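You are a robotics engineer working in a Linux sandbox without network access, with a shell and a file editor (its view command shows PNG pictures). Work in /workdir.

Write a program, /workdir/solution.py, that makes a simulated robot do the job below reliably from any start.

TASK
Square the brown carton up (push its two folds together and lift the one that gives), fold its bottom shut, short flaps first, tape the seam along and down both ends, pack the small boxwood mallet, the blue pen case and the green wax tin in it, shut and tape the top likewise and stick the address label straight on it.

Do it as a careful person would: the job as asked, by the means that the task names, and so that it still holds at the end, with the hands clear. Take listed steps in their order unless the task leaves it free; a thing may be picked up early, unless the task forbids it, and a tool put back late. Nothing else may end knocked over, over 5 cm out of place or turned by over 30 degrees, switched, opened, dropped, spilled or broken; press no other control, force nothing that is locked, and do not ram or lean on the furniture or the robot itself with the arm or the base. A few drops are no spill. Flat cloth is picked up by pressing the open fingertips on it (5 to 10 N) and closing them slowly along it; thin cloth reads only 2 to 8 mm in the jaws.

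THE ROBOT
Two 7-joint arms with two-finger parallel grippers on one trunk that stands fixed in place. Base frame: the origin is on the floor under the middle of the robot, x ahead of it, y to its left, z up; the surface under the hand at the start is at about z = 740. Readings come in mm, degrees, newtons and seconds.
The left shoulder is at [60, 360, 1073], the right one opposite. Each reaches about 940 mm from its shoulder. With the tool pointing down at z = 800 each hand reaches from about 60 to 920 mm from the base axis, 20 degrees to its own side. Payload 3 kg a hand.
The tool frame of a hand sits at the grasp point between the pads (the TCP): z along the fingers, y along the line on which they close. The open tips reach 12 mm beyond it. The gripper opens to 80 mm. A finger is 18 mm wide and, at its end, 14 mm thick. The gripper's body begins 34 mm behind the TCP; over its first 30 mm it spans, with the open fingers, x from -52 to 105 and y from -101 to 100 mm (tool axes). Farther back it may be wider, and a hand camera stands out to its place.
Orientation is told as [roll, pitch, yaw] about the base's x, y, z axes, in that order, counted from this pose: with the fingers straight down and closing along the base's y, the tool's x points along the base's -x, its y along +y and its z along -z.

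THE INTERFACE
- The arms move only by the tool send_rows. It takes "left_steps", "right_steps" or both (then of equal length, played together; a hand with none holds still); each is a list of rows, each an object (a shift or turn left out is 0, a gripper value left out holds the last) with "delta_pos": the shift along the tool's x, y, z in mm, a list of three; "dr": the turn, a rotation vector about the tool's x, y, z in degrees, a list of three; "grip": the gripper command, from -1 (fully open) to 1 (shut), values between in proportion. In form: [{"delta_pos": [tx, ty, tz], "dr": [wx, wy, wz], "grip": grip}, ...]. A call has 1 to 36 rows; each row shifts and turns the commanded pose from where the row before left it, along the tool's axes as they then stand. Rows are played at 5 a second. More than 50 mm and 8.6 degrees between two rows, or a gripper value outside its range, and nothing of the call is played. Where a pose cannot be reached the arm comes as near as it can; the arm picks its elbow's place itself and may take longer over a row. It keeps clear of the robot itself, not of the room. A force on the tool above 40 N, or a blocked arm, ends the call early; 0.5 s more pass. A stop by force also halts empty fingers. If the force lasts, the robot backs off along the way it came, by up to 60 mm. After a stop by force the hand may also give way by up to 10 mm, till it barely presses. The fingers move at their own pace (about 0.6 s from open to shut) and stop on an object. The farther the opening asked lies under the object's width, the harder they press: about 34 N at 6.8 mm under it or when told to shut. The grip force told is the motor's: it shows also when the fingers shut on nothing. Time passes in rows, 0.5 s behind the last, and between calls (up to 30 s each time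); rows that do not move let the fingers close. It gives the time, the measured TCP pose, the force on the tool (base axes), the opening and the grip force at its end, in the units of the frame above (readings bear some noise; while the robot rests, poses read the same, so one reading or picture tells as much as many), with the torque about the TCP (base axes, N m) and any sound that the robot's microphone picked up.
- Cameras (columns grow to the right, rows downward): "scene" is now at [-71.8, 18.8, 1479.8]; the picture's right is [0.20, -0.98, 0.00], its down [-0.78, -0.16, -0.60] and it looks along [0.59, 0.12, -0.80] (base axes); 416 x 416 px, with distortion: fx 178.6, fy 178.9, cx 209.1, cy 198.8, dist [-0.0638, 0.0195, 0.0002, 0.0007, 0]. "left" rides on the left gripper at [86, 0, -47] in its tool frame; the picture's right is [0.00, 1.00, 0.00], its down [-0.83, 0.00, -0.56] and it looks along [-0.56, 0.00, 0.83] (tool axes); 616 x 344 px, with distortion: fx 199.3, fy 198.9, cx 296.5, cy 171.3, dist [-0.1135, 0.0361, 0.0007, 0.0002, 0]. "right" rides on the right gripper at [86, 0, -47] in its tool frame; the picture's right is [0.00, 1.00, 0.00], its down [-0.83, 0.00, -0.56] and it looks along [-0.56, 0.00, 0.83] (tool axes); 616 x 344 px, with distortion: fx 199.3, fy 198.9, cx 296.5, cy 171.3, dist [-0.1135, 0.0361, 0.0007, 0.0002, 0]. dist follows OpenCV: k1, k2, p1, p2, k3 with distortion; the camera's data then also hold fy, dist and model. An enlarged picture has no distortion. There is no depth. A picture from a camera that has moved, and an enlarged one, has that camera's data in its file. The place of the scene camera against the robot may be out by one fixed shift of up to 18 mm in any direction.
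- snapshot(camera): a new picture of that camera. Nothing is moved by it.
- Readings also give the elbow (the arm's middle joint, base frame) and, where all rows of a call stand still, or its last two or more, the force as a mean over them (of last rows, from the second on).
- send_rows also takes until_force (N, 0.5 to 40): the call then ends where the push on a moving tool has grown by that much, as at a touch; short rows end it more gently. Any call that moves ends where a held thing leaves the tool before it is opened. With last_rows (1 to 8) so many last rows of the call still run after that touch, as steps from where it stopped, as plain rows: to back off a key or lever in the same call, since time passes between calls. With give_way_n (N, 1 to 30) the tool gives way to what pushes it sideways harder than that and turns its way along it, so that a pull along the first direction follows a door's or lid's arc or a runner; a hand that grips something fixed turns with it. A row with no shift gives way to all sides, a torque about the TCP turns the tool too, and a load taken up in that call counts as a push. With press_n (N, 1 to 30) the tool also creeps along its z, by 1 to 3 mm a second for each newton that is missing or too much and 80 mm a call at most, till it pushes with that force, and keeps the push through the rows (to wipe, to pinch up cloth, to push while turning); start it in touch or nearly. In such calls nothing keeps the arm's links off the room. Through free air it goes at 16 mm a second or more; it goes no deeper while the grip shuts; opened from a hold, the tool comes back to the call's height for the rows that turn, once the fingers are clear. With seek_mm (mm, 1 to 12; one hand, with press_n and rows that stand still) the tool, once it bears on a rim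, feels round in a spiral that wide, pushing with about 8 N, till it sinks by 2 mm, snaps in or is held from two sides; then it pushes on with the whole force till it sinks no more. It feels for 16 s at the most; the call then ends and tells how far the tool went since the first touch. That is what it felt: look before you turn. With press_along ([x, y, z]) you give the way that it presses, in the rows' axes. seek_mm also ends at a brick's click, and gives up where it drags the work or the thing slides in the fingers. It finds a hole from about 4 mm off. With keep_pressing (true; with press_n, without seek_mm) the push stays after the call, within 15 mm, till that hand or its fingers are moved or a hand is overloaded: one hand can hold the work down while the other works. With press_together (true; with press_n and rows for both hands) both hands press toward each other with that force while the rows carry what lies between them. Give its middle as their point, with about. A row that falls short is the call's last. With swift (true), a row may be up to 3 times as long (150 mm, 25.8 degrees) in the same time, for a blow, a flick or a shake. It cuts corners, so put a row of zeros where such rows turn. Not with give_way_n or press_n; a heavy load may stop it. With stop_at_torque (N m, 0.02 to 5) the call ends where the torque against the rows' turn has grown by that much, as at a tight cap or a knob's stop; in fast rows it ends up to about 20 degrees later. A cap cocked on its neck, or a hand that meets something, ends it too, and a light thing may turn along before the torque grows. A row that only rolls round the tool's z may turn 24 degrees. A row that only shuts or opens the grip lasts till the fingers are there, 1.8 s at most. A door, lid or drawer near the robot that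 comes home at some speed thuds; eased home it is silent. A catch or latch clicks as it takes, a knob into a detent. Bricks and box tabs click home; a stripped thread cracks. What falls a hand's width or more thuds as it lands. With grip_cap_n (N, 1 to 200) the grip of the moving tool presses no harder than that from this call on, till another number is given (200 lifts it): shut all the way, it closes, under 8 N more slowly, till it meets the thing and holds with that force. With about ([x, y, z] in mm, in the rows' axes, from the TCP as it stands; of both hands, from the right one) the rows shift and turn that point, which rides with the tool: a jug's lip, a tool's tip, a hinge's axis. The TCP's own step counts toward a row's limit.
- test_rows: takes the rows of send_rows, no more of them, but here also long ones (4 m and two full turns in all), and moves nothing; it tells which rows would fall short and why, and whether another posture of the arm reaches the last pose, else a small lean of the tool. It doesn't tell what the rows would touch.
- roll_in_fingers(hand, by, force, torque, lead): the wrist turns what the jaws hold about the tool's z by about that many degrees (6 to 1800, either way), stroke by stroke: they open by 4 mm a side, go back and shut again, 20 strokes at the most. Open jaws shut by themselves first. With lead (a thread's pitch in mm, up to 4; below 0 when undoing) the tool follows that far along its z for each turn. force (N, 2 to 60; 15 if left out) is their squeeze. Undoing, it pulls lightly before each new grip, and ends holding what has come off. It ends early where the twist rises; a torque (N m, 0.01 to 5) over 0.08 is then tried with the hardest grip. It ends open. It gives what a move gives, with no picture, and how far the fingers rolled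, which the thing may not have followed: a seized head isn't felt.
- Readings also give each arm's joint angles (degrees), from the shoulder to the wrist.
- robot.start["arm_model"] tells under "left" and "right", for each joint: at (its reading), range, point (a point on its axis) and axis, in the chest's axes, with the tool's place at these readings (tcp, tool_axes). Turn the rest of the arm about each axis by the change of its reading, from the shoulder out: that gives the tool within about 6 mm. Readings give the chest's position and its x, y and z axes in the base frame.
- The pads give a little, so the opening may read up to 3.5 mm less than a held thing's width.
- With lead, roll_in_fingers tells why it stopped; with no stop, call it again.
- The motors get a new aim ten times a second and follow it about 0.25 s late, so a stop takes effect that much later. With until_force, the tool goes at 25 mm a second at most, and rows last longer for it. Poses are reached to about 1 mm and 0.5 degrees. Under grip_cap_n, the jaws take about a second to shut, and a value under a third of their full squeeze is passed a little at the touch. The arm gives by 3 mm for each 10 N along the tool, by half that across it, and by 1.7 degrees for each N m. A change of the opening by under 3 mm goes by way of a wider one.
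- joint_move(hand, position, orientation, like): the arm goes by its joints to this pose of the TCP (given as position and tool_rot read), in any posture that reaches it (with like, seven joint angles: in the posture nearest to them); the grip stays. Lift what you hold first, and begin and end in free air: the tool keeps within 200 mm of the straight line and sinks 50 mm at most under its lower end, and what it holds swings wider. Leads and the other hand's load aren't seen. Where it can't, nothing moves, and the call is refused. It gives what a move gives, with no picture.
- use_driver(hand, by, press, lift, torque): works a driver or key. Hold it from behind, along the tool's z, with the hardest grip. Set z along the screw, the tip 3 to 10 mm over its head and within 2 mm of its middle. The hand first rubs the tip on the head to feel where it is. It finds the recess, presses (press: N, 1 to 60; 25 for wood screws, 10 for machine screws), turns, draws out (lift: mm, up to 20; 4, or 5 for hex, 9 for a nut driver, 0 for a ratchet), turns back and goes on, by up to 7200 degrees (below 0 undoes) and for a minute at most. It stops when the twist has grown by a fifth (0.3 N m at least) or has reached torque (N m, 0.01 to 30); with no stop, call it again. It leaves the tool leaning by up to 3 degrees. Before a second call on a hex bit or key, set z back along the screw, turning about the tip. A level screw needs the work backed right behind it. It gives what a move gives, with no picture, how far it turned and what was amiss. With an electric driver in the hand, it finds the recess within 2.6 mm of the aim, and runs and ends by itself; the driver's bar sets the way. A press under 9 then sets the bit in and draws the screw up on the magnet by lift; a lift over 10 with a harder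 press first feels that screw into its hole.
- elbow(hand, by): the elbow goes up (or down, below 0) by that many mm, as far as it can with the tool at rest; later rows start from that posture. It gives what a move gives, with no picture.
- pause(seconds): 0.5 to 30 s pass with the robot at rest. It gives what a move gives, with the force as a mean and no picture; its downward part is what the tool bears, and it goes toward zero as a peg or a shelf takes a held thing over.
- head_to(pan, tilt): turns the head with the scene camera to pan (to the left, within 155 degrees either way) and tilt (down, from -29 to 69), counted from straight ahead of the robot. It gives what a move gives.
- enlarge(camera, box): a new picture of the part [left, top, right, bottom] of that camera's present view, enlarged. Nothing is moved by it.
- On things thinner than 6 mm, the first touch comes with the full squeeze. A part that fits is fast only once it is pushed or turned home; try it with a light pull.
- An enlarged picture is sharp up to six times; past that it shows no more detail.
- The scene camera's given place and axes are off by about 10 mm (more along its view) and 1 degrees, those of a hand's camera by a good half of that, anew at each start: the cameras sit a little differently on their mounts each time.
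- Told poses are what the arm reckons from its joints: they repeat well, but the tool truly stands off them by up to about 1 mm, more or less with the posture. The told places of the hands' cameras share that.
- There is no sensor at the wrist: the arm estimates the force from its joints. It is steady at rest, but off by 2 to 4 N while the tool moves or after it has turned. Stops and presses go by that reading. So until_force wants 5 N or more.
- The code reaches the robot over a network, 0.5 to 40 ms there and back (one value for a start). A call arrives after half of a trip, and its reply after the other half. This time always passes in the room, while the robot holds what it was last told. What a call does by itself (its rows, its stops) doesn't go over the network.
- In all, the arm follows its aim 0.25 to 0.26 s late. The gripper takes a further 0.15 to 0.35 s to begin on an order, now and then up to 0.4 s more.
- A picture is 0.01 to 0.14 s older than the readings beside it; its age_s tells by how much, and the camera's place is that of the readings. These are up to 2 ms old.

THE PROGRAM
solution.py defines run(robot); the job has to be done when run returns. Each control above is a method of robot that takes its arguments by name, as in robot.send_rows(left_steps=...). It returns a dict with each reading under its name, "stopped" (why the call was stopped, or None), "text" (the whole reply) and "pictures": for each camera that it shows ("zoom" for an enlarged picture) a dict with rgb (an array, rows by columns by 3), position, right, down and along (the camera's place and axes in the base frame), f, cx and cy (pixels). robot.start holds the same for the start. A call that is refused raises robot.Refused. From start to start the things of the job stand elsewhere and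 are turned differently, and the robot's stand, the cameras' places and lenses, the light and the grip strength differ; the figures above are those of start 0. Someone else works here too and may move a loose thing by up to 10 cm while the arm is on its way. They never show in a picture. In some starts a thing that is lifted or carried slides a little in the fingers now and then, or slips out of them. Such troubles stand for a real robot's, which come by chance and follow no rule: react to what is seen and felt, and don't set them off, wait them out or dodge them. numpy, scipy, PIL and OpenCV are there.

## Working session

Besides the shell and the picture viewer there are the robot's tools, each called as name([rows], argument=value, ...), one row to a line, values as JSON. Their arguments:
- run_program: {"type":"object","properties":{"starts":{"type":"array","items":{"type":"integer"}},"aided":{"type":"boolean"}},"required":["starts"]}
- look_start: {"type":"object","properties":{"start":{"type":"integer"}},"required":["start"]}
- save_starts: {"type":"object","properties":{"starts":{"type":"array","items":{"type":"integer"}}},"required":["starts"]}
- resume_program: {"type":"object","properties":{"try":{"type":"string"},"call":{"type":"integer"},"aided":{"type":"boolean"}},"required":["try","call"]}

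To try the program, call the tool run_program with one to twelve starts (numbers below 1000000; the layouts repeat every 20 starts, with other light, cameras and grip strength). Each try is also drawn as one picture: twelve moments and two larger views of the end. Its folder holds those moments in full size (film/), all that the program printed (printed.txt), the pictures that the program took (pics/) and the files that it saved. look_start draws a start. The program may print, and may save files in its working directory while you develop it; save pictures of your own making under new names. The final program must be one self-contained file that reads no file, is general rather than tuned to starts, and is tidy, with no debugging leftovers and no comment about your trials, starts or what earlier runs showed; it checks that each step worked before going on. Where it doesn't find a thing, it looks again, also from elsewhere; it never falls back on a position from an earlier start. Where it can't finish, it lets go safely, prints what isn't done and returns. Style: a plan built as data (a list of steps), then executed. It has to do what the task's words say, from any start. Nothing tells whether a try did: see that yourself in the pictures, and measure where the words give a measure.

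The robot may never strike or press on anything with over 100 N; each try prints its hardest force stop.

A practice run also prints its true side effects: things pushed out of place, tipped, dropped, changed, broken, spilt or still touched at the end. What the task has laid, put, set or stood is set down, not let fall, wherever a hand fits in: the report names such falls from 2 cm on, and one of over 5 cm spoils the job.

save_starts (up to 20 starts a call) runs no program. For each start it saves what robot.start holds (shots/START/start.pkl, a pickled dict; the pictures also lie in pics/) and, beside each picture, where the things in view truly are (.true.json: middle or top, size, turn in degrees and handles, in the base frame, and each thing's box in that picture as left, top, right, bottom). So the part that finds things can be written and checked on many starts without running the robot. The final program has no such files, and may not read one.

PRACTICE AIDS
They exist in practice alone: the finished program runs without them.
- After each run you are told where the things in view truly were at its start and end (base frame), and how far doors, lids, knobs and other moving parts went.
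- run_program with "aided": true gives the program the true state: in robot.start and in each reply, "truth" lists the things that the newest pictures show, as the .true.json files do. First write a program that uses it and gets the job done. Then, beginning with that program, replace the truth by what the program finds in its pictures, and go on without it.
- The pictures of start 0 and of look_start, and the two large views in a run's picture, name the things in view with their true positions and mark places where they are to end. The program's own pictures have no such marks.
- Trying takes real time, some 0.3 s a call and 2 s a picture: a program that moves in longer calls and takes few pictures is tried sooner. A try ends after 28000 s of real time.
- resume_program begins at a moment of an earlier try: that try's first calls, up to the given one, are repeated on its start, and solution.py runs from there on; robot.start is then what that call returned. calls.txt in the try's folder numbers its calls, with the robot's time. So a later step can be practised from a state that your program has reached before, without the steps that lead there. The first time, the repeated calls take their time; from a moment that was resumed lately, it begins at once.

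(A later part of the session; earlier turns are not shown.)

```bash
cd /workdir && ls && ls src dev && wc -l src/*.py && cat src/a_core.py
```

```text
__pycache__
dev
pics
runs
shots
solution.py
src
start0
view
dev:
bundle.py
dbg.py
fake.py
gunlog.py
kin.py
last
layouts.py
lib0.py
links.py
mk
montage.py
old_square.txt
out
views.py
vis.py

src:
a_core.py
b1_room.py
b2_see.py
c_skills.py
d_pack.py
e_label.py
  276 src/a_core.py
   57 src/b1_room.py
  262 src/b2_see.py
  217 src/c_skills.py
   97 src/d_pack.py
   58 src/e_label.py
  967 total
"""Squares a flat carton up, tapes its bottom, packs it, tapes its top and labels it.

Lengths are in mm, angles in degrees, forces in N. Heights in a Place count from the table.
"""
from collections import namedtuple

import cv2
import numpy as np
from scipy import ndimage, optimize, signal
from scipy.spatial.transform import Rotation

# ---------------------------------------------------------------- geometry

X, Y, Z = np.eye(3)
TABLE = 740.0
HANDS = ("left", "right")
SIDE = {"left": 1, "right": -1}
ELBOW_ROOM = 385.0   # a wall runs along the robot's left side
FINGERS_DOWN = np.diag([-1.0, 1.0, -1.0])


class Failed(Exception):
    """A step did not work."""


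def vec(*values):
    return np.array(values, float)


def unit(v):
    return np.asarray(v, float) / np.linalg.norm(v)


def sin(angle):
    return np.sin(np.radians(angle))


def cos(angle):
    return np.cos(np.radians(angle))


def heading(v):
    return np.degrees(np.arctan2(v[1], v[0]))


def wrap(angle, period=360):
    return (angle + period / 2) % period - period / 2


def rot(axis, angle):
    return Rotation.from_rotvec(unit(axis) * np.radians(angle)).as_matrix()


def turn_between(a, b):
    """The rotation vector that takes axes a to axes b, in a's own axes."""
    return Rotation.from_matrix(a.T @ b).as_rotvec(degrees=True)


def tool_axes(camera_side, lean=0.0):
    """Fingers down, hand camera toward camera_side, the wrist leaning that way by lean."""
    upright = np.column_stack([camera_side, np.cross(camera_side, Z), -Z])
    return rot(np.cross(Z, camera_side), lean) @ upright


class Pose(namedtuple("Pose", "p R gap", defaults=(None,))):
    """Place and axes of a tool, with the opening of its fingers (None: as it is)."""

    def plus(self, shift):
        return self._replace(p=self.p + shift)

    def with_gap(self, gap):
        return self._replace(gap=gap)

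    def toward(self, other, share):
        turn = Rotation.from_rotvec(share * turn_between(self.R, other.R), degrees=True)
        return Pose(self.p + share * (other.p - self.p), self.R @ turn.as_matrix(), other.gap)


class Place:
    """A level frame on the table. Calling it takes a Pose in it to the base frame."""

    def __init__(self, x, y, yaw=0.0):
        self.x, self.y, self.yaw = float(x), float(y), float(yaw)
        self.p, self.R = vec(x, y, TABLE), rot(Z, yaw)

    def __call__(self, pose):
        return Pose(self.at(pose.p), self.R @ pose.R, pose.gap)

    def at(self, points):
        return self.p + np.asarray(points, float) @ self.R.T

    def moved(self, x=0.0, y=0.0, yaw=0.0):
        return Place(*self.at((x, y, 0))[:2], self.yaw + yaw)

    def inside(self, pose):
        return Pose((pose.p - self.p) @ self.R, self.R.T @ pose.R, pose.gap)

    def toward(self, other, share):
        return Place(*(self.p + share * (other.p - self.p))[:2], self.yaw + share * wrap(other.yaw - self.yaw))


# ---------------------------------------------------------------- the arms

class ArmModel:
    """Kinematics of one arm, used to ask for postures with the elbow up."""

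    def __init__(self, model, chest, chest_axes):
        self.at, self.range = np.array(model["at"]), np.array(model["range"])
        self.points = chest + np.array(model["point"]) @ chest_axes
        self.axes = np.array(model["axis"]) @ chest_axes
        self.tcp = chest + np.array(model["tcp"]) @ chest_axes
        self.tool = (np.array(model["tool_axes"]) @ chest_axes).T

    def forward(self, joints):
        """The tool's pose, the Jacobian (metres and radians) and the elbow at these joint angles."""
        R, t, lines = np.eye(3), np.zeros(3), []
        for point, axis, angle in zip(self.points, self.axes, joints - self.at):
            lines.append((R @ point + t, R @ axis))
            turn = rot(axis, angle)
            R, t = R @ turn, t + R @ (point - turn @ point)
        tcp = R @ self.tcp + t
        jacobian = np.array([np.r_[np.cross(a, tcp - p) / 1000, a] for p, a in lines]).T
        return Pose(tcp, R @ self.tool), jacobian, lines[3][0]

    def nearer(self, joints, goal, keep_twist=False):
        """One step of the joints toward goal, the least that will do, as the arm takes it."""
        now, jacobian, _ = self.forward(joints)
        if keep_twist:
            jacobian[:, 2] = 0
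        error = np.r_[(goal.p - now.p) / 1000, np.radians(now.R @ turn_between(now.R, goal.R))]
        return joints + np.degrees(jacobian.T @ np.linalg.solve(jacobian @ jacobian.T + 1e-4 * np.eye(6), error))

    def posture(self, goal, twist=0, roll=0):
        """Joint angles for goal with that twist of the upper arm (0: elbow up) and about that roll of the forearm."""
        joints = vec(-heading(goal.p - self.points[0]) - twist, 10, twist, 130, roll, 55, -45)
        begin = self.forward(joints)[0]
        for share in np.minimum(np.arange(1, 17) / 12, 1):
            joints = self.nearer(joints, begin.toward(goal, share), keep_twist=True)
        middle = self.range.mean(axis=1)
        return middle + wrap(joints - middle)

    def margin(self, joints, way):
        """How far the arm, led from joints along way, stays from its limits, a straight wrist and the wall."""
        least = np.inf
        for pose in way:
            joints = self.nearer(self.nearer(joints, pose), pose)
            reached, _, elbow = self.forward(joints)
            limits = [*(joints - self.range[:, 0]), *(self.range[:, 1] - joints), abs(joints[5]), ELBOW_ROOM - elbow[1]]
            least = min(least, min(limits) - np.linalg.norm(reached.p - pose.p))
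        return least

    def best_posture(self, way):
        """The margin and the joint angles of the best posture to begin way in."""
        postures = [self.posture(way[0], twist, roll) for twist in (0, -30, 30, -55, 55) for roll in (0, -130, 130)]
        return max(((self.margin(joints, way), joints) for joints in postures), key=lambda entry: entry[0])

    def outward(self, pose):
        """The pose, shifted away from the shoulder if the elbow cannot fold that far."""
        x, y, z = pose.p - 207 * pose.R[:, 2] - self.points[1]
        lacking = np.sqrt(max(335 ** 2 - z ** 2, 0)) - np.hypot(x, y)
        return pose.plus(max(lacking, 0) * unit((x, y, 0)))


class Arms:
    """Moves the hands through poses of the base frame and keeps the last readings."""

    def __init__(self, robot):
        self.robot, self.now, self.heard = robot, robot.start, []
        self.aim = {hand: self.pose(hand) for hand in HANDS}
        chest = np.array(self.now["chest position"]), np.array(self.now["chest axes"])
        self.model = {hand: ArmModel(robot.start["arm_model"][hand], *chest) for hand in HANDS}

    def pose(self, hand):
        turn = Rotation.from_euler("xyz", self.now[hand + "_tool_rot"], degrees=True)
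        return Pose(vec(*self.now[hand + "_position"]), turn.as_matrix() @ FINGERS_DOWN)

    def force(self, hand):
        return vec(*self.now[hand + "_wrist_force"])

    def gap(self, hand):
        return self.now[hand + "_finger_gap"]

    def call(self, name, **arguments):
        reply = getattr(self.robot, name)(**arguments)
        if "left_position" in reply:
            self.now = reply
        for line in reply["text"].splitlines():
            if line.startswith("heard:"):
                self.heard += [sound.strip() for sound in line[6:].split(",")]
        return reply

    def wait(self, seconds):
        self.call("pause", seconds=seconds)

    def try_move(self, left=None, right=None, step=40.0, turn=8.0, dwell=0, **options):
        """Takes each hand through its pose or list of poses. Returns why it stopped early, or None."""
        ways = {hand: [self.aim[hand]] + ([way] if isinstance(way, Pose) else list(way))
                for hand, way in zip(HANDS, (left, right)) if way is not None}
        rows = []
        for i in range(1, len(next(iter(ways.values())))):
            legs = {hand: way[i - 1:i + 1] for hand, way in ways.items()}
            count = 1 + int(max(max(np.linalg.norm(b.p - a.p) / step, np.linalg.norm(turn_between(a.R, b.R)) / turn)
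                                for a, b in legs.values()) - 1e-6)
            rows += [{hand: a.toward(b, k / count) for hand, (a, b) in legs.items()} for k in range(1, count + 1)]
        rows += rows[-1:] * dwell
        while rows:
            count = self._rows_with_elbow_in(rows[:36])
            if count == 0:
                self.swing("left", self.aim["left"])
                count = self._rows_with_elbow_in(rows[:36])
            stopped = self._send(rows[:count], options) if count else "the left elbow has no room"
            if stopped:
                return stopped
            rows = rows[count:]
        return None

    def _rows_with_elbow_in(self, rows):
        """How many rows can be played before the left elbow swings out toward the wall."""
        model, joints = self.model["left"], vec(*self.now["left_joint angles"])
        limit = max(ELBOW_ROOM, model.forward(joints)[2][1] + 3)
        for count, row in enumerate(rows if "left" in rows[0] else ()):
            joints = model.nearer(model.nearer(joints, row["left"]), row["left"])
            if model.forward(joints)[2][1] > limit:
                return count
        return len(rows)

    def _send(self, rows, options):
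        steps = {hand: [] for hand in rows[0]}
        for row in rows:
            for hand, pose in row.items():
                last, self.aim[hand] = self.aim[hand], pose.with_gap(None)
                steps[hand].append({"delta_pos": (last.R.T @ (pose.p - last.p)).tolist(),
                                    "dr": turn_between(last.R, pose.R).tolist()})
                if pose.gap is not None:
                    steps[hand][-1]["grip"] = float(np.clip(1 - pose.gap / 40, -1, 1))
        stopped = self.call("send_rows", **{hand + "_steps": s for hand, s in steps.items()}, **options)["stopped"]
        for hand in HANDS:
            miss = np.linalg.norm(self.pose(hand).p - self.aim[hand].p)
            short = hand in steps and miss > 4 + 0.5 * np.linalg.norm(self.force(hand))
            if stopped or short:
                self.aim[hand] = self.pose(hand)
            if short and not stopped:
                return f"the {hand} hand fell {miss:.0f} mm short"
        return stopped

    def move(self, left=None, right=None, **options):
        stopped = self.try_move(left, right, **options)
        if stopped:
            raise Failed(stopped)

    def go(self, hand, way, **options):
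        self.move(**{hand: way}, **options)

    def shift(self, hand, by, **options):
        self.go(hand, self.aim[hand].plus(by), **options)

    def grip(self, hand, gap):
        self.go(hand, self.aim[hand].with_gap(gap))

    def swing(self, hand, goal, like=None):
        """Goes to goal by the joints, through free air. Returns whether the arm could."""
        angles = Rotation.from_matrix(goal.R @ FINGERS_DOWN).as_euler("xyz", degrees=True)
        like = self.model[hand].posture(goal) if like is None else like
        try:
            stopped = self.call("joint_move", hand=hand, position=goal.p.tolist(), orientation=angles.tolist(),
                                like=like.tolist())["stopped"]
        except self.robot.Refused:
            return False
        self.aim[hand] = self.pose(hand)
        if stopped:
            raise Failed(stopped)
        return True

    def set_elbow(self, hand, twist=0):
        if abs(self.now[hand + "_joint angles"][2] - twist) > (8 if twist else 25):
            self.swing(hand, self.aim[hand], self.model[hand].posture(self.aim[hand], twist))
```

```bash
cd /workdir && cat src/b1_room.py src/b2_see.py
```

```text
# ---------------------------------------------------------------- shapes and free room

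LEAFLET_LEAN = 27.0

# A block is (x, y, half length, half width, corner radius, height) in its thing's Place.
SHAPES = {
    "pen case": [(0, 0, 75, 20, 0, 24)],
    "tin": [(0, 0, 28, 28, 28, 24)],
    "mallet": [(-52, 0, 46, 27, 8, 54), (45, 0, 53, 14, 5, 42)],    # x toward the handle
    "feeder": [(26, 0, 59, 60, 0, 76), (0, 0, 57, 38, 0, 76)],      # from the label's middle, x away from its free end
    "gun": [(-88, -17, 66, 11, 0, 46), (35, 10, 53, 53, 53, 60), (70, -40, 84, 23, 0, 60)],
    "leaflet": [(98 + x / 2, 0, 98 - x / 2, 212, 0, 1.97 * (x + 17)) for x in range(0, 120, 17)],   # from its foot
    "flat carton": [(0, 0, 137, 206, 0, 13)],
    "open carton": [(0, 0, 124, 89, 0, 190), (0, 0, 122, 155, 0, 165)],
}


def lattice(xs, ys, zs, pitch=15):
    axes = [np.linspace(a, b, 2 + int(abs(b - a) / pitch)) for a, b in (xs, ys, zs)]
    return np.stack(np.meshgrid(*axes), -1).reshape(-1, 3)


HAND = np.vstack([lattice((-20, 20), (-102, 102), (-34, -40)), lattice((-30, 30), (-102, 102), (-60, -95), 25),
                  lattice((-52, -30), (-16, 16), (-44, -82), 25), lattice((75, 110), (-22, 22), (-50, -85), 25),
                  lattice((-45, 45), (-45, 45), (-110, -260), 40)])


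def hand_points(pose):
    finger = lattice((-10, 10), (pose.gap / 2, pose.gap / 2 + 15), (12, -34))
    return pose.p + np.vstack([HAND, finger, finger * (1, -1, 1)]) @ pose.R.T


def outline(name, place):
    """Points all over a thing, at a low height."""
    points = []
    for x, y, a, b, radius, _ in SHAPES[name]:
        a, b = a - 0.2 * radius, b - 0.2 * radius
        points.append(lattice((x - a, x + a), (y - b, y + b), (5, 5))[::2])
    return place.at(np.vstack(points))


def clearance(points, things):
    """The least distance from the points to the things, a dict of Places; below 0 inside one."""
    least = np.inf
    for name, place in things.items():
        local = (points - place.p) @ place.R
        for x, y, a, b, radius, height in SHAPES[name]:
            over = np.abs(local[:, :2] - (x, y)) - (a - radius, b - radius)
            beside = np.linalg.norm(np.maximum(over, 0), axis=1) + np.minimum(over.max(axis=1), 0) - radius
            least = min(least, np.maximum(beside, local[:, 2] - height).min())
    return least


def without(things, *names):
    return {name: place for name, place in things.items() if name not in names}


# ---------------------------------------------------------------- seeing

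def cuboid(xs, ys, zs):
    return np.array([(x, y, z) for x in xs for y in ys for z in zs], float)


def rings(axis, centre, *sections):
    """Circles round an axis; a section is (way along the axis, radius)."""
    spokes = np.array([rot(axis, angle) @ Y for angle in range(0, 360, 12)])
    return np.vstack([vec(*centre) + way * axis + radius * spokes for way, radius in sections])


def on_leaflet(*points):
    return np.array([(up * sin(LEAFLET_LEAN), y, up * cos(LEAFLET_LEAN)) for y, up in points])


# Hues are log(red / green) and log(blue / green), less those of the table.
HUES = {"card": (0.18, -0.24), "tape": (0.35, -0.62), "yellow": (0.17, -0.82), "green": (-0.39, -0.29),
        "navy": (-0.29, 0.49), "blue": (-0.40, 0.43)}

# How a thing looks: its colour, the turn after which it looks alike, the point that shows
# in the middle of its patch of colour, and its convex parts.
Look = namedtuple("Look", "colour period middle parts")
LOOKS = {
    "gun": Look("blue", 360, (36, 11, 55), [rings(Z, (36, 10.5, 0), (55, 38)), cuboid((-151.5, -23), (-26, -8), (14, 44))]),
    "feeder": Look("label", 180, (5, 0, 75), [cuboid((-57.5, 57.5), (-38, 38), (75.3,))]),
    "leaflet": Look("taped card", 360, on_leaflet((102, 53))[0],
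                    [on_leaflet((117, 91), (55, 67), (55, 40), (86, 16), (149, 40), (149, 67)),
                     on_leaflet((-52, 15), (-52, 83), (-147, 83), (-147, 15)),
                     on_leaflet((178, 249), (126, 230), (126, 193), (178, 213))]),
    "pen case": Look("navy", 180, (0, 0, 12), [cuboid((-74.5, 74.5), (-19.5, 19.5), (0, 24))]),
    "tin": Look("green", 1, (0, 0, 12), [rings(Z, (0, 0, 0), (0, 26.5), (24, 27.5))]),
    "mallet": Look("yellow", 360, (-20, 0, 25),
                   [rings(X, (0, 0, 26.5), (-97, 22), (-90, 26.8), (-19, 24.8), (-8.5, 20)),
                    rings(X, (0, 0, 23.5), (-10, 11), (80, 13)), rings(X, (0, 0, 22), (78, 13), (89, 14.7), (95.5, 11))]),
    "flat carton": Look("card", 180, (0, 0, 7),
                        [np.vstack([cuboid((-137, 141), (-203.5,), (8,)), cuboid((-137, 133), (203,), (0, 7))])]),
}

# The dark parts of an open hand, in its tool frame: both pads and the camera.
HAND_MARKS = [cuboid((-9.5, 9.5), (40, 49), (-4.6, 9.9)), cuboid((-9.5, 9.5), (-49, -40), (-4.6, 9.9)),
              vec(92.3, 0, -65.5) + cuboid(*[(-12, 12)] * 3) @ rot(Y, 34)]


def drawn(parts, shape):
    """The pixels that convex parts cover."""
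    canvas = np.zeros(shape, np.uint8)
    for part in parts:
        cv2.fillConvexPoly(canvas, cv2.convexHull(np.round(16 * part).astype(np.int32)), 1, shift=4)
    return canvas


def sample(image, pixels):
    return ndimage.map_coordinates(image, np.moveaxis(pixels, -1, 0)[::-1], order=1, mode="nearest", output=float)


def outline_of(parts, shape):
    """Points along the outline of convex parts, as weights of the parts' corners, and the normals there."""
    corners, weights, normals, first = np.vstack(parts), [], [], 0
    for part in parts:
        hull = first + cv2.convexHull(part.astype(np.float32), returnPoints=False).ravel()
        first += len(part)
        for a, b in zip(hull, np.roll(hull, -1)):
            side = corners[b] - corners[a]
            count = 1 + int(np.linalg.norm(side) / 4)
            weights.append(np.zeros((count, len(corners))))
            weights[-1][:, b] = (np.arange(count) + 0.5) / count
            weights[-1][:, a] = 1 - weights[-1][:, b]
            normals += [unit((side[1], -side[0]))] * count
    weights, normals = np.vstack(weights), np.array(normals)
    outer = sample(drawn(parts, shape), weights @ corners + 2.5 * normals) < 0.5
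    return weights[outer], normals[outer]


class View:
    """A picture with its camera's data; error is the camera's turn and shift against what is told."""

    def __init__(self, picture, error, table_colour=(1, 1, 1)):
        self.picture, self.shape = picture, picture["rgb"].shape[:2]
        self.with_error(error)
        self.f, self.centre = vec(picture["f"], picture.get("fy", picture["f"])), vec(picture["cx"], picture["cy"]) - 0.5
        self.rgb = cv2.GaussianBlur(picture["rgb"].astype(np.float32), (0, 0), 0.7) + 4
        logs = np.log(self.rgb / table_colour)
        self.light, self.hue = logs[..., 1], logs[..., ::2] - logs[..., 1:2]

    def with_error(self, error):
        self.position = vec(*self.picture["position"]) + error[3:]
        self.axes = Rotation.from_rotvec(error[:3], degrees=True).apply([self.picture[k] for k in ("right", "down", "along")])
        return self

    def pixels(self, points):
        local = (points - self.position) @ self.axes.T
        flat = local[..., :2] / local[..., 2:]
        (k1, k2), r2 = self.picture.get("dist", (0, 0))[:2], np.sum(flat ** 2, axis=-1, keepdims=True)
        return self.centre + self.f * flat * (1 + k1 * r2 + k2 * r2 ** 2)

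    def point(self, pixel, height):
        ray = np.r_[(pixel - self.centre) / self.f, 1] @ self.axes
        return self.position + ray * (TABLE + height - self.position[2]) / ray[2]

    def mask(self, colour):
        """How much each pixel has that colour, from 0 to 1."""
        if colour in HUES:
            off = np.linalg.norm(self.hue - HUES[colour], axis=-1) / np.linalg.norm(HUES[colour])
            return np.clip(1.5 - (4 if colour in ("tape", "yellow") else 2) * off, 0, 1)
        if colour == "taped card":
            along, across = np.moveaxis(self.hue @ rot(Z, heading(HUES["card"]) - 3)[:2, :2], -1, 0)
            return np.clip((along - 1.5 * np.abs(across)) / 0.14 - 0.5, 0, 1)
        grey = np.clip(3 - 8 * np.linalg.norm(self.hue, axis=-1), 0, 1)
        dark = np.clip(0.5 - (self.light + 0.6) / 0.4, 0, 1)
        if colour == "label":
            solid = ndimage.grey_opening(grey * dark, 3)
            between = ndimage.grey_closing(solid, (1, int(0.14 * self.f[0])))
            return (1 - dark) * between
        return grey * dark

    def edges(self, mask, points, normals, reach):
        """How far along its normal from each point the mask ends in a sharp edge; nan where it does not."""
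        steps = np.arange(-reach, reach + 0.1, 0.25)

        def fall(image, way):
            inner, outer = (sample(image, points[:, None] + (steps[:, None] + w) * normals[:, None]) for w in (-way, way))
            return inner - outer

        ends = (fall(mask, 3) + fall(mask, 4.5)) / 2
        sharp = np.linalg.norm([fall(self.rgb[..., k], 0.8) for k in range(3)], axis=0)
        rating = sharp * np.clip(4 * ends - 1.2, 0, 1) * (1 - 0.3 * np.abs(steps) / max(reach, 8))
        return np.where(rating.max(axis=1) > 6, steps[rating.argmax(axis=1)], np.nan)

    def fit_outline(self, colour, model, values, reaches=(16, 10, 6, 4, 4)):
        """Changes values till the outline of the parts model(values) lies on the edges of that colour.

        Returns them and the share of the outline that does.
        """
        values, mask = vec(*values), self.mask(colour)
        for reach in reaches:
            weights, normals = outline_of([self.pixels(part) for part in model(values)], self.shape)
            points, *moved = (weights @ self.pixels(np.vstack(model(values + change))) for change in (0, *np.eye(len(values))))
            ways = self.edges(mask, points, normals, reach)
            seen = np.isfinite(ways)
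            if seen.sum() < 10:
                return values, 0.0
            slopes = np.sum((moved - points) * normals, axis=-1).T
            fit = optimize.least_squares(lambda change: np.r_[slopes[seen] @ change - ways[seen], 0.2 * change],
                                         np.zeros(len(values)), loss="cauchy", f_scale=reach / 3)
            values = values + fit.x
        return values, np.sum(np.abs(fit.fun[:seen.sum()]) < 3) / len(seen)

    def fit(self, look, guess):
        """The Place near guess where a thing of that look stands, and the share of its outline that is seen."""
        (x, y, yaw), share = self.fit_outline(look.colour, lambda v: [Place(*v).at(part) for part in look.parts],
                                              (guess.x, guess.y, guess.yaw))
        return Place(x, y, wrap(yaw, look.period)), share

    def candidates(self, look):
        """Places where a thing of that look may stand, the likeliest first."""
        mask = cv2.morphologyEx(np.uint8(self.mask(look.colour) > 0.5), cv2.MORPH_OPEN, np.ones((3, 3)))
        _, patches, sizes, middles = cv2.connectedComponentsWithStats(cv2.morphologyEx(mask, cv2.MORPH_CLOSE, np.ones((5, 5))))

        def match(place):
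            inside = drawn([self.pixels(place.at(part)) for part in look.parts], self.shape)
            around = cv2.dilate(inside, np.ones((7, 7)))
            return np.sum(mask & inside) / (1 + np.sum(mask & around | inside))

        places = []
        for patch in 1 + np.argsort(-sizes[1:, cv2.CC_STAT_AREA])[:12]:
            x, y, _ = self.point(middles[patch], look.middle[2])
            if 150 < x < 1100 and abs(y) < 700:
                places.append(max((Place(x, y, yaw).moved(-look.middle[0], -look.middle[1]) for yaw in range(-180, 180, 10)), key=match))
        return sorted((place for place in places if match(place) > 0.35), key=match, reverse=True)


class Eye:
    """Takes enlarged views with one camera and finds things in them."""

    def __init__(self, arms, camera="scene"):
        self.arms, self.camera, self.error = arms, camera, np.zeros(6)
        self.wide = arms.call("snapshot", camera=camera)["pictures"][camera]
        view = View(self.wide, self.error)
        pixels = view.pixels(lattice((420, 820), (-480, 480), (TABLE, TABLE)))
        colours = np.array([sample(view.rgb[..., k], pixels) for k in range(3)]).T
        self.table_colour = np.median(colours[colours[:, 2] > np.percentile(colours[:, 2], 35)], axis=0)

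    def look(self, points, margin=40):
        """A view of the points with about margin round them."""
        view = View(self.wide, self.error)
        pixels, size = view.pixels(np.vstack([points + margin * way for way in (X, -X, Y, -Y)])), vec(*view.shape[::-1])
        sides = np.round(size * np.clip(np.max(np.ptp(pixels, axis=0) / size), 1 / 7, 1))
        corner = np.round(np.clip((pixels.min(axis=0) + pixels.max(axis=0) - sides) / 2, 0, size - sides))
        reply = self.arms.call("enlarge", camera=self.camera, box=np.r_[corner, corner + sides].astype(int).tolist())
        return View(reply["pictures"]["zoom"], self.error, self.table_colour)

    def overview(self):
        return self.look(cuboid((200, 950), (-520, 570), (TABLE,)), 0)

    def follow(self, look, place):
        """Looks closely where a thing is thought to be; returns its Place and the share of its outline seen."""
        return self.look(place.at(np.vstack(look.parts))).fit(look, place)

    def spot_hand(self, hand):
        """A view of the open hand, its TCP and the pixel where that shows; None if the hand is not made out."""
        pose = self.arms.pose(hand)
        view = self.look(pose.p, 100)

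        def marks(shift):
            return [pose.p + part @ pose.R.T + shift @ view.axes[:2] for part in HAND_MARKS]

        inside = drawn([view.pixels(part) for part in marks(np.zeros(2))], view.shape)
        pattern = 2.0 * inside - cv2.dilate(inside, np.ones((11, 11)))
        match = signal.correlate(view.mask("dark"), pattern, "same")
        found = np.unravel_index(match.argmax(), match.shape)[::-1] - vec(*view.shape[::-1]) // 2
        shift, share = view.fit_outline("dark", marks, found * (view.axes[2] @ (pose.p - view.position)) / view.f)
        return (view, pose.p, view.pixels(pose.p + shift @ view.axes[:2])) if share > 0.5 else None

    def adjust(self, spots):
        """Finds the camera's error from spots of the hands. Returns how many of them agree with it."""
        def misses(error):
            return np.array([(view.with_error(error).pixels(point) - pixel) * 800 / view.f for view, point, pixel in spots])

        self.error = optimize.least_squares(lambda error: np.r_[misses(error).ravel(), error / (3, 3, 3, 40, 40, 40)],
                                            self.error, loss="soft_l1", f_scale=0.7).x
        return np.sum(np.linalg.norm(misses(self.error), axis=1) < 1.5)


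def table_corner(view):
    """The table's near left corner, from the steepest changes of light across its two edges."""
    def edge(ways, across, spread):
        light = sample(view.light, view.pixels(ways[:, None, None] * across + spread + TABLE * Z))
        return ways[np.argmax(ndimage.gaussian_filter1d(np.median(light, axis=1), 2, order=1))]

    front = edge(np.arange(150, 520, 3), X, np.outer(np.arange(-450, 300, 10), Y))
    return Place(front, edge(np.arange(720, 440, -3), Y, np.outer(front + np.arange(250, 550, 10), X)))


def survey(view, names, known):
    """The Places of those of the named things that the view shows apart from the known things."""
    found = {}
    for name in names:
        for guess in view.candidates(LOOKS[name]):
            place, share = view.fit(LOOKS[name], guess)
            if share > 0.6 and clearance(place.at([LOOKS[name].middle]), {**known, **found}) > 0:
                found[name] = place
                break
    return found


def park(arms):
    hover(arms, 380, **{hand: Pose(vec(420, SIDE[hand] * 350, TABLE + 380), tool_axes(-X), 80) for hand in HANDS})


def calibrate(arms, eye):
    """Shows the scene camera both hands at several places and takes its error from that."""
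    spots = []
    for places in (((450, 230, 280), (400, -150, 280)), ((420, 330, 130), (360, -330, 130)),
                   ((420, 130, 130), (400, -150, 130)), ((640, 200, 130), (520, -420, 130))):
        arms.move(*(Pose(vec(x, y, TABLE + z), tool_axes(unit((-x, -y, 0)), -15), 80) for x, y, z in places), dwell=2)
        spots += filter(None, map(eye.spot_hand, HANDS))
        agreeing = eye.adjust(spots) if spots else 0
    if agreeing < 4:
        raise Failed("the scene camera does not make out the hands")
```

```bash
cd /workdir && cat src/c_skills.py src/d_pack.py src/e_label.py
```

```text
# ---------------------------------------------------------------- the carton

HALF_LENGTH, HALF_WIDTH = 122.0, 87.0   # from the middle to the walls' middle planes
CARD, FLAP = 3.5, 85.0
RIM_UPSIDE_DOWN, RIM_UPRIGHT = 187.0, 104.0   # height of the upper long flaps' creases
SHORT_DROP = 4.0                              # the short flaps' creases lie this much lower


def on_flap(out, crease, angle, lean, reach, off=0.0, inside=False):
    """Both fingertips on a flap that is folded inward by angle, reach from its crease."""
    side = -1 if inside else 1
    along, normal = Z * cos(angle) - out * sin(angle), side * (Z * sin(angle) + out * cos(angle))
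    R = tool_axes(out, lean)
    contacts = [(reach, R @ vec(-9 * side, 0, 12)), (reach - 18, R @ vec(9 * side, 0, 12)),
                (FLAP, R @ vec(-9 * side, 0, 12 - FLAP + reach))]
    distance, corner = min(contacts, key=lambda contact: normal @ contact[1])
    return Pose(crease + distance * along - corner + (CARD / 2 + off) * normal, R, 60)


def on_long_flap(hand, rim, angle, off=0.0, inside=False):
    out = SIDE[hand] * Y
    lean, reach = (20, 65) if inside else (35, np.interp(angle, [-53, -15, 40], [68, 72, 60]))
    return on_flap(out, HALF_WIDTH * out + rim * Z, angle, lean, reach, off, inside)


def on_short_flap(hand, rim, angle, off=0.0):
    out = -SIDE[hand] * X
    return on_flap(out, HALF_LENGTH * out + (rim - SHORT_DROP) * Z, angle, 15, 62, off)


def sweep(first, last, step=5.0):
    return np.linspace(first, last, int(np.ceil(abs(last - first) / step)) + 1)


def both(arms, place, way, **options):
    """Moves both hands; way(hand) gives a hand's poses in place."""
    arms.move(*([place(pose) for pose in way(hand)] for hand in HANDS), **options)


def hover(arms, height, **goals):
    """Takes hands over their goals without going below height, and sets their elbows right."""
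    ways = {}
    for hand, goal in goals.items():
        begin, end = (pose.plus(Z * max(0, TABLE + height - pose.p[2])) for pose in (arms.aim[hand], goal))
        # The wrist has a stop; it turns by way of the middle of its range.
        middle = 180 - SIDE[hand] * 70
        a, b = (wrap(heading(np.cross(pose.R[:, 1], -Z)) - middle) for pose in (begin, end))
        half = begin.toward(end, 0.5)
        if abs(a - b) > 150:
            half = half._replace(R=tool_axes(rot(Z, middle + (a + b) / 2) @ X))
        ways[hand] = [begin, half, end]
    arms.move(**ways, step=48, turn=8.5)
    for hand in goals:
        arms.set_elbow(hand)


def spread_long_flaps(arms, box, rim):
    def way(hand):
        def at(angle, off=0.0):
            return on_long_flap(hand, rim, angle, off, inside=True)
        return ([at(0, 14)] + [at(a) for a in sweep(0, -98)] + [at(-98)] * 6
                + [at(a, 4) for a in sweep(-95, -45, 10)] + [at(-45, 4).plus(70 * Z)])

    hover(arms, rim + 125, **{hand: box(way(hand)[0]) for hand in HANDS})
    both(arms, box, way)


def fold_short_flaps(arms, box, rim):
    hover(arms, rim + 125, **{hand: box(on_short_flap(hand, rim, 0, 18)) for hand in HANDS})
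    both(arms, box, lambda hand: [on_short_flap(hand, rim, 0, 18)]
         + [on_short_flap(hand, rim, a) for a in sweep(0, 110)])
    arms.wait(15)
    both(arms, box, lambda hand: [on_short_flap(hand, rim, a, 4) for a in sweep(105, 55, 10)]
         + [on_short_flap(hand, rim, 55, 4).plus(70 * Z)])


def fold_long_flaps(arms, box, rim):
    def halfway(hand):
        beside = on_long_flap(hand, rim, -53, 15)
        return [box(pose) for pose in [beside.plus(33 * SIDE[hand] * Y), beside]
                + [on_long_flap(hand, rim, a) for a in sweep(-53, 45)]]

    on_shorts = box(Pose(vec(0, 30, rim - 6), tool_axes(Y), 80))
    hover(arms, rim + 110, left=on_shorts, right=halfway("right")[0])
    arms.move(on_shorts.plus(50 * Z), halfway("right")[0])
    arms.move(on_shorts, halfway("right")[1], step=8)
    arms.go("right", halfway("right")[2:])
    arms.go("left", box(Pose(vec(0, 45, rim + 90), tool_axes(Y), 60)), step=15)
    hover(arms, rim + 110, left=halfway("left")[0])
    arms.go("left", halfway("left"))
    both(arms, box, lambda hand: [on_long_flap(hand, rim, a) for a in sweep(50, 92)])
    arms.wait(10)
    both(arms, box, lambda hand: [on_long_flap(hand, rim, a, 4) for a in sweep(85, 40)]
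         + [on_long_flap(hand, rim, 40, 4).plus(60 * Z)])


# ---------------------------------------------------------------- the tape gun

# The gun's frame as it lies: x toward its head, y toward the side of its roll.
GUN_GRIP = Pose(vec(-42, -17, 31), tool_axes(-X, -10))
ROLLER, ROLLER_RADIUS = vec(141.5, -50.5, 29), 12.0


def holding_gun(x, z, pitch):
    """The hand that has the roller at (x, z) over the seam, the gun's head pitched down by pitch."""
    head = rot(Y, pitch) @ X
    axes = np.column_stack([head, np.cross(-Y, head), -Y])
    return Pose(vec(x, 0, z) + axes @ (GUN_GRIP.p - ROLLER), axes @ GUN_GRIP.R)


def take_gun(arms, gun):
    grip = gun(GUN_GRIP)
    hover(arms, 300, right=grip.with_gap(52))
    arms.go("right", grip.plus(40 * Z))
    arms.go("right", grip, step=15)
    arms.grip("right", 0)
    arms.shift("right", 20 * Z, step=5)
    arms.shift("right", 270 * Z)


def put_gun_back(arms, gun):
    grip = gun(GUN_GRIP)
    arms.go("right", grip.plus(290 * Z))
    arms.go("right", grip.plus(15 * Z))
    arms.go("right", grip, step=4)
    arms.grip("right", 52)
    arms.shift("right", 200 * Z)


def press_flaps(arms, box, rim):
    """The left hand holds both long flaps shut, one fingertip on each."""
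    R = tool_axes(-X, 25)

    def at(angle):
        tip = vec(-75, 0, rim + 57 * cos(angle) + CARD / 2 * sin(angle))
        return box(Pose(tip - R @ vec(9, 0, 12), R, min(80, 2 * (HALF_WIDTH - 57 * sin(angle)))))

    hover(arms, rim + 110, left=at(55))
    arms.go("left", [at(55).plus(25 * Z)] + [at(a) for a in sweep(55, 96, 4)], dwell=3)


def feel_for_top(arms, at):
    """Lowers the roller, at(z), step by step; returns the z at which it first touches."""
    z = 6.0
    arms.go("right", at(z), step=5, dwell=3)
    free = arms.force("right")[2]
    while z > -12:
        z -= 1.5
        arms.go("right", at(z), dwell=2)
        push = arms.force("right")[2] - free
        if push > 2.5:
            return z + 0.22 * push
    raise Failed("the roller does not meet the flaps")


def run_tape(arms, box, rim):
    wall, top = HALF_LENGTH + CARD / 2 + ROLLER_RADIUS, rim + CARD / 2 + ROLLER_RADIUS
    longer = 0.0

    def gun(x, z, pitch):
        return box(holding_gun(x - longer * cos(pitch), z + longer * sin(pitch), pitch))

    press_flaps(arms, box, rim)
    arms.go("right", [gun(wall + 14, rim - 20, 80).plus(-130 * Y), gun(wall + 14, rim - 45, 80)])
    arms.go("right", gun(wall - 7, rim - 45, 80), step=3, dwell=3)
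    arms.go("right", gun(wall - 7, rim - 5, 80), step=6, dwell=1)
    arms.go("right", [gun(wall - 8, rim + 4, 78), gun(wall - 13, rim + 10, 75), gun(120, top + 4, 70)], step=4, turn=1.5)
    longer = feel_for_top(arms, lambda z: gun(119, top + z, 70)) / sin(70)
    arms.go("right", gun(66, top - 1.3, 70), step=6, dwell=1)

    R = tool_axes(Y, 35)
    hold = box(Pose(vec(20, 62, rim + CARD / 2) - R @ vec(9, 0, 12), R, 80))
    arms.shift("left", vec(-10, 0, 30), step=10)
    arms.shift("left", vec(-20, 20, 50))
    arms.swing("left", hold.plus(vec(-70, 60, 70)))
    arms.go("left", [hold.plus(vec(-70, 60, 60)), hold.plus(vec(0, 15, 15))])
    arms.go("left", [hold.plus(5 * Z), hold.plus(-7 * Z)], step=5, dwell=1)

    arms.go("right", [gun(x, top - np.interp(x, [-60, 66], [2.5, 1.3]), np.interp(x, [-100, 66], [41, 70]))
                      for x in sweep(60, -120, 9)], dwell=1)
    arms.go("right", [gun(-wall - 2, rim + 9, 41), gun(-wall - 5, rim - 4, 41)], step=4, dwell=2)
    arms.go("right", gun(-wall + 5, rim - 6, 41), step=3, dwell=2)
    arms.go("right", gun(-wall + 5, rim - 47, 41), step=5, dwell=2)
    arms.heard.clear()
    for pitch in range(46, 80, 5):
        blade = max(0, 27 * sin(pitch) - 11 * cos(pitch) - ROLLER_RADIUS)
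        arms.go("right", gun(-wall + 5 - blade, rim - 47, pitch), turn=1.5, dwell=2)
        if "snap" in arms.heard:
            break
    arms.shift("right", -30 * X, step=4)


def turn_over(arms, box, goal):
    """Squeezes the long walls between the fingertips of both hands and rolls the carton over."""
    def squeeze(hand, height, lean, camera_up, off=-3.5):
        out = SIDE[hand] * Y
        R = tool_axes(-out, -lean) if camera_up else tool_axes(out, lean)
        edge = R @ vec(9 if camera_up else -9, 0, 12)
        return Pose((HALF_WIDTH + CARD / 2 + off) * out + height * Z - edge, R, 80)

    def rolled(hand, angle):
        level = squeeze(hand, 230, 90, True)
        return level._replace(R=rot(Y, -angle) @ level.R)

    hover(arms, 260, **{hand: box(squeeze(hand, 110, 50, True, 40)) for hand in HANDS})
    both(arms, box, lambda hand: [squeeze(hand, 110, 50, True, 15)])
    both(arms, box, lambda hand: [squeeze(hand, 110, 50, True)], step=3, dwell=2)
    both(arms, box, lambda hand: [squeeze(hand, 130, 50, True)], step=6)
    both(arms, box, lambda hand: [squeeze(hand, 130 + 2.5 * (a - 50), a, True) for a in sweep(50, 90, 4)])
    both(arms, box, lambda hand: [rolled(hand, a) for a in sweep(0, 180, 6)])
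    both(arms, goal, lambda hand: [rolled(hand, 180)], step=10, turn=2)
    both(arms, goal, lambda hand: [squeeze(hand, 112 + (a - 30) / 0.6, a, False) for a in sweep(90, 30, 4)])
    both(arms, goal, lambda hand: [squeeze(hand, 95, 30, False)], step=3, dwell=2)
    both(arms, goal, lambda hand: [squeeze(hand, 97, 30, False, 25)], step=8)
    both(arms, goal, lambda hand: [squeeze(hand, 230, 30, False, 30)])


# ---------------------------------------------------------------- packing

# hold: the hand in the thing's Place; turns: turns of that Place that leave the thing alike;
# laid: the hand in the carton's Place as it lets go. The hand fits in only along the carton,
# so the pen case goes in crosswise with the tin on it, and the mallet head first beside them.
Item = namedtuple("Item", "width hold turns slides laid")
ITEMS = {
    "pen case": Item(40, Pose(vec(0, 0, 20), tool_axes(X, -23), 66), (0, 180), (0, -25, 25, -45, 45, -62, 62),
                     Pose(vec(0, 8, 38), tool_axes(Y, -23))),
    "tin": Item(56, Pose(vec(0, 0, 20), tool_axes(X, -5), 80), range(0, 360, 20), (0,),
                Pose(vec(0, -14, 53), tool_axes(Y, -9))),
    "mallet": Item(24, Pose(vec(25, 0, 25)+rot(X,22)@vec(0,0,3.5), rot(X,22)@tool_axes(X, 6), 44), (0,), (0, 20),
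                   Pose(vec(15, 42, 77), rot(X, 20) @ tool_axes(X, -14))),
}


def feel(arms, hand, pose, push, above=4.0, below=10.0):
    """Lowers the hand toward pose step by step till it pushes; returns how far over pose that was."""
    arms.go(hand, pose.plus(above * Z), step=10, dwell=3)
    free = arms.force(hand)[2]
    for height in np.arange(above - 1.5, -below, -1.5):
        arms.go(hand, pose.plus(height * Z), dwell=2)
        if arms.force(hand)[2] - free > push:
            return height
    raise Failed("the fingers meet nothing")


def best_pose(arms, hand, poses, things, room=8):
    """Of the poses within reach, the one with most room round the hand; None if there is none."""
    model = arms.model[hand]
    rated = [(min(clearance(hand_points(pose), things), 30), pose) for pose in poses]
    rated = [(free, model.margin(model.posture(pose), [pose]), pose) for free, pose in rated if free >= room]
    rated = [(free + min(margin, 40) / 4, pose) for free, margin, pose in rated if margin > 6]
    return max(rated, key=lambda entry: entry[0])[1] if rated else None


def best_hold(arms, name, place, things, room=8):
    item = ITEMS[name]
    return best_pose(arms, "left", [place.moved(yaw=turn)(item.hold) for turn in item.turns], without(things, name), room)


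def drag(arms, hand, touch, place, goal):
    """Presses the fingertips on a thing at touch and slides it from place to goal."""
    hover(arms, 230, **{hand: touch})
    arms.go(hand, touch.plus(30 * Z))
    feel(arms, hand, touch, 5)
    pressed = place.inside(arms.aim[hand])
    arms.go(hand, [place.toward(goal, share)(pressed) for share in sweep(0, 1, 0.1)], step=8, turn=3)
    arms.shift(hand, 200 * Z)


def set_clear(arms, name, things):
    """Takes a thing wherever it can be reached and sets it down where the hand has room."""
    item, place, others = ITEMS[name], things[name], without(things, name)
    hold = best_pose(arms, "left", [place.moved(x=x, yaw=turn)(item.hold._replace(R=tool_axes(X, lean)))
                                    for x in item.slides for turn in item.turns for lean in (0, -20, -40)], others, room=4)
    moves = sorted(((x, y, turn) for x in range(-200, 201, 20) for y in range(-200, 201, 20) for turn in range(-60, 61, 20)),
                   key=np.linalg.norm)
    for move in moves if hold else ():
        goal = place.moved(*move)
        laid = goal(place.inside(hold))
        if clearance(outline(name, goal), others) > 12 and best_pose(arms, "left", [laid], others, 12) \
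                and best_hold(arms, name, goal, things, 18):
            take(arms, name, hold)
            arms.go("left", [laid.with_gap(0).plus(z * Z) for z in (120, 15)], step=20)
            arms.go("left", laid.with_gap(0), step=4)
            arms.grip("left", hold.gap)
            arms.shift("left", 200 * Z)
            return
    raise Failed(f"there is no room to take the {name}")


def take(arms, name, hold):
    way = [arms.model["left"].outward(hold.plus(-back * hold.R[:, 2])) for back in (220, 130, 80, 40)]
    hover(arms, 220, left=way[0])
    arms.go("left", way)
    arms.go("left", hold, step=10)
    arms.grip("left", 0)
    arms.go("left", way[-1].with_gap(0), step=8)
    arms.go("left", [pose.with_gap(0) for pose in way[::-1]], step=25)


def lay_in(arms, name, box):
    item = ITEMS[name]
    laid = box(item.laid)
    hover(arms, 280, left=laid)
    arms.set_elbow("left", 45)
    arms.go("left", laid.plus(90 * Z), step=20)
    arms.go("left", laid.plus(40 * Z), step=10)
    arms.go("left", laid.plus(15 * Z), step=5)
    arms.try_move(laid, step=3, until_force=7)
    szoom(arms,box.at((0,0,100)))
    arms.grip("left", item.width + 14)
    arms.shift("left", 30 * Z, step=10)
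    arms.shift("left", 200 * Z)


# ---------------------------------------------------------------- the label

TOP = RIM_UPRIGHT + CARD / 2
LABEL_END, LABEL_SIDE = 10.0, 44.5   # where its far end is laid in the carton's Place: on the left flap


def pinching_label(x, y, z, grasp, pitch=35, gap=None):
    """One finger over the label and one under it; grasp tells the camera's side and the wrist's lean."""
    side, lean = grasp
    return Pose(vec(x, y, z), rot(Y, pitch - 90) @ tool_axes(side * Y, side * lean), gap)


def take_label(arms, feeder, box):
    """Peels the label off by its free end; returns the grasp."""
    def way(grasp):
        picking = [feeder(pinching_label(x, 0, z, grasp, gap=36)) for x, z in ((-80, 220), (-80, 150), (-80, 84), (-52, 84))]
        laying = box(pinching_label(LABEL_END - 76, LABEL_SIDE, TOP + 130, grasp))
        return picking + [picking[0].toward(laying, share) for share in sweep(0, 1, 0.1)] + [laying.plus(-100 * Z)]

    rated = {(side, lean): arms.model["left"].best_posture(way((side, lean))) for side in (1, -1) for lean in (-30, -15, 15, 30)}
    grasp = max(rated, key=lambda key: rated[key][0])
    above, *down, pinch = way(grasp)[:4]
    if not arms.swing("left", above, rated[grasp][1]):
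        raise Failed("the left hand cannot come at the label")
    arms.go("left", [above] + down, step=25)
    arms.go("left", [pinch] + [pinch.with_gap(gap) for gap in (24, 12, 0)], step=6, dwell=3)
    arms.go("left", [feeder(pinching_label(x, 0, z, grasp)) for x, z in ((-57, 97), (-57, 120), (-60, 160))], step=6)
    arms.go("left", above.plus(20 * Z).with_gap(0), step=20)
    return grasp


def on_label(box, x, z, gap=24):
    R = tool_axes(X, 10)
    return box(Pose(vec(LABEL_END + x, LABEL_SIDE, TOP + z) - R @ vec(9, 0, 12), R, gap))


def lay_label(arms, box, grasp):
    """Lays the label from its far end, has the right hand press that end and draws the fingers off."""
    def at(x, z, pitch, gap=None):
        return box(pinching_label(LABEL_END + x, LABEL_SIDE, TOP + z, grasp, pitch, gap))

    arms.go("left", [at(-79, 135, 35), at(-79, 92, 35)], step=25, turn=5, dwell=3)
    arms.go("left", [at(-80, 77, 35), at(-92, 58, 38), at(-102, 33, 44)], step=4)
    hover(arms, 260, right=on_label(box, 30, 40))
    arms.go("right", [on_label(box, 30, 40), on_label(box, -8, 8)])
    arms.go("right", on_label(box, -8, -4), step=4, dwell=3)
    arms.go("left", at(-102, 33, 44, 14), dwell=3)
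    arms.go("left", at(-125, 33, 44), step=3)
    arms.go("left", [at(-140, 60, 44), at(-140, 160, 44)])
    arms.go("right", on_label(box, -8, 8), step=6)


def press_label(arms, box):
    for gap, places in ((8, sweep(-6, -108, 13)), (44, sweep(-108, -6, 13))):
        arms.go("right", on_label(box, places[0], 8, gap), dwell=2)
        arms.go("right", [on_label(box, x, z, gap) for x in places for z in (6, 1, -4, -4, -4, 6)])
```

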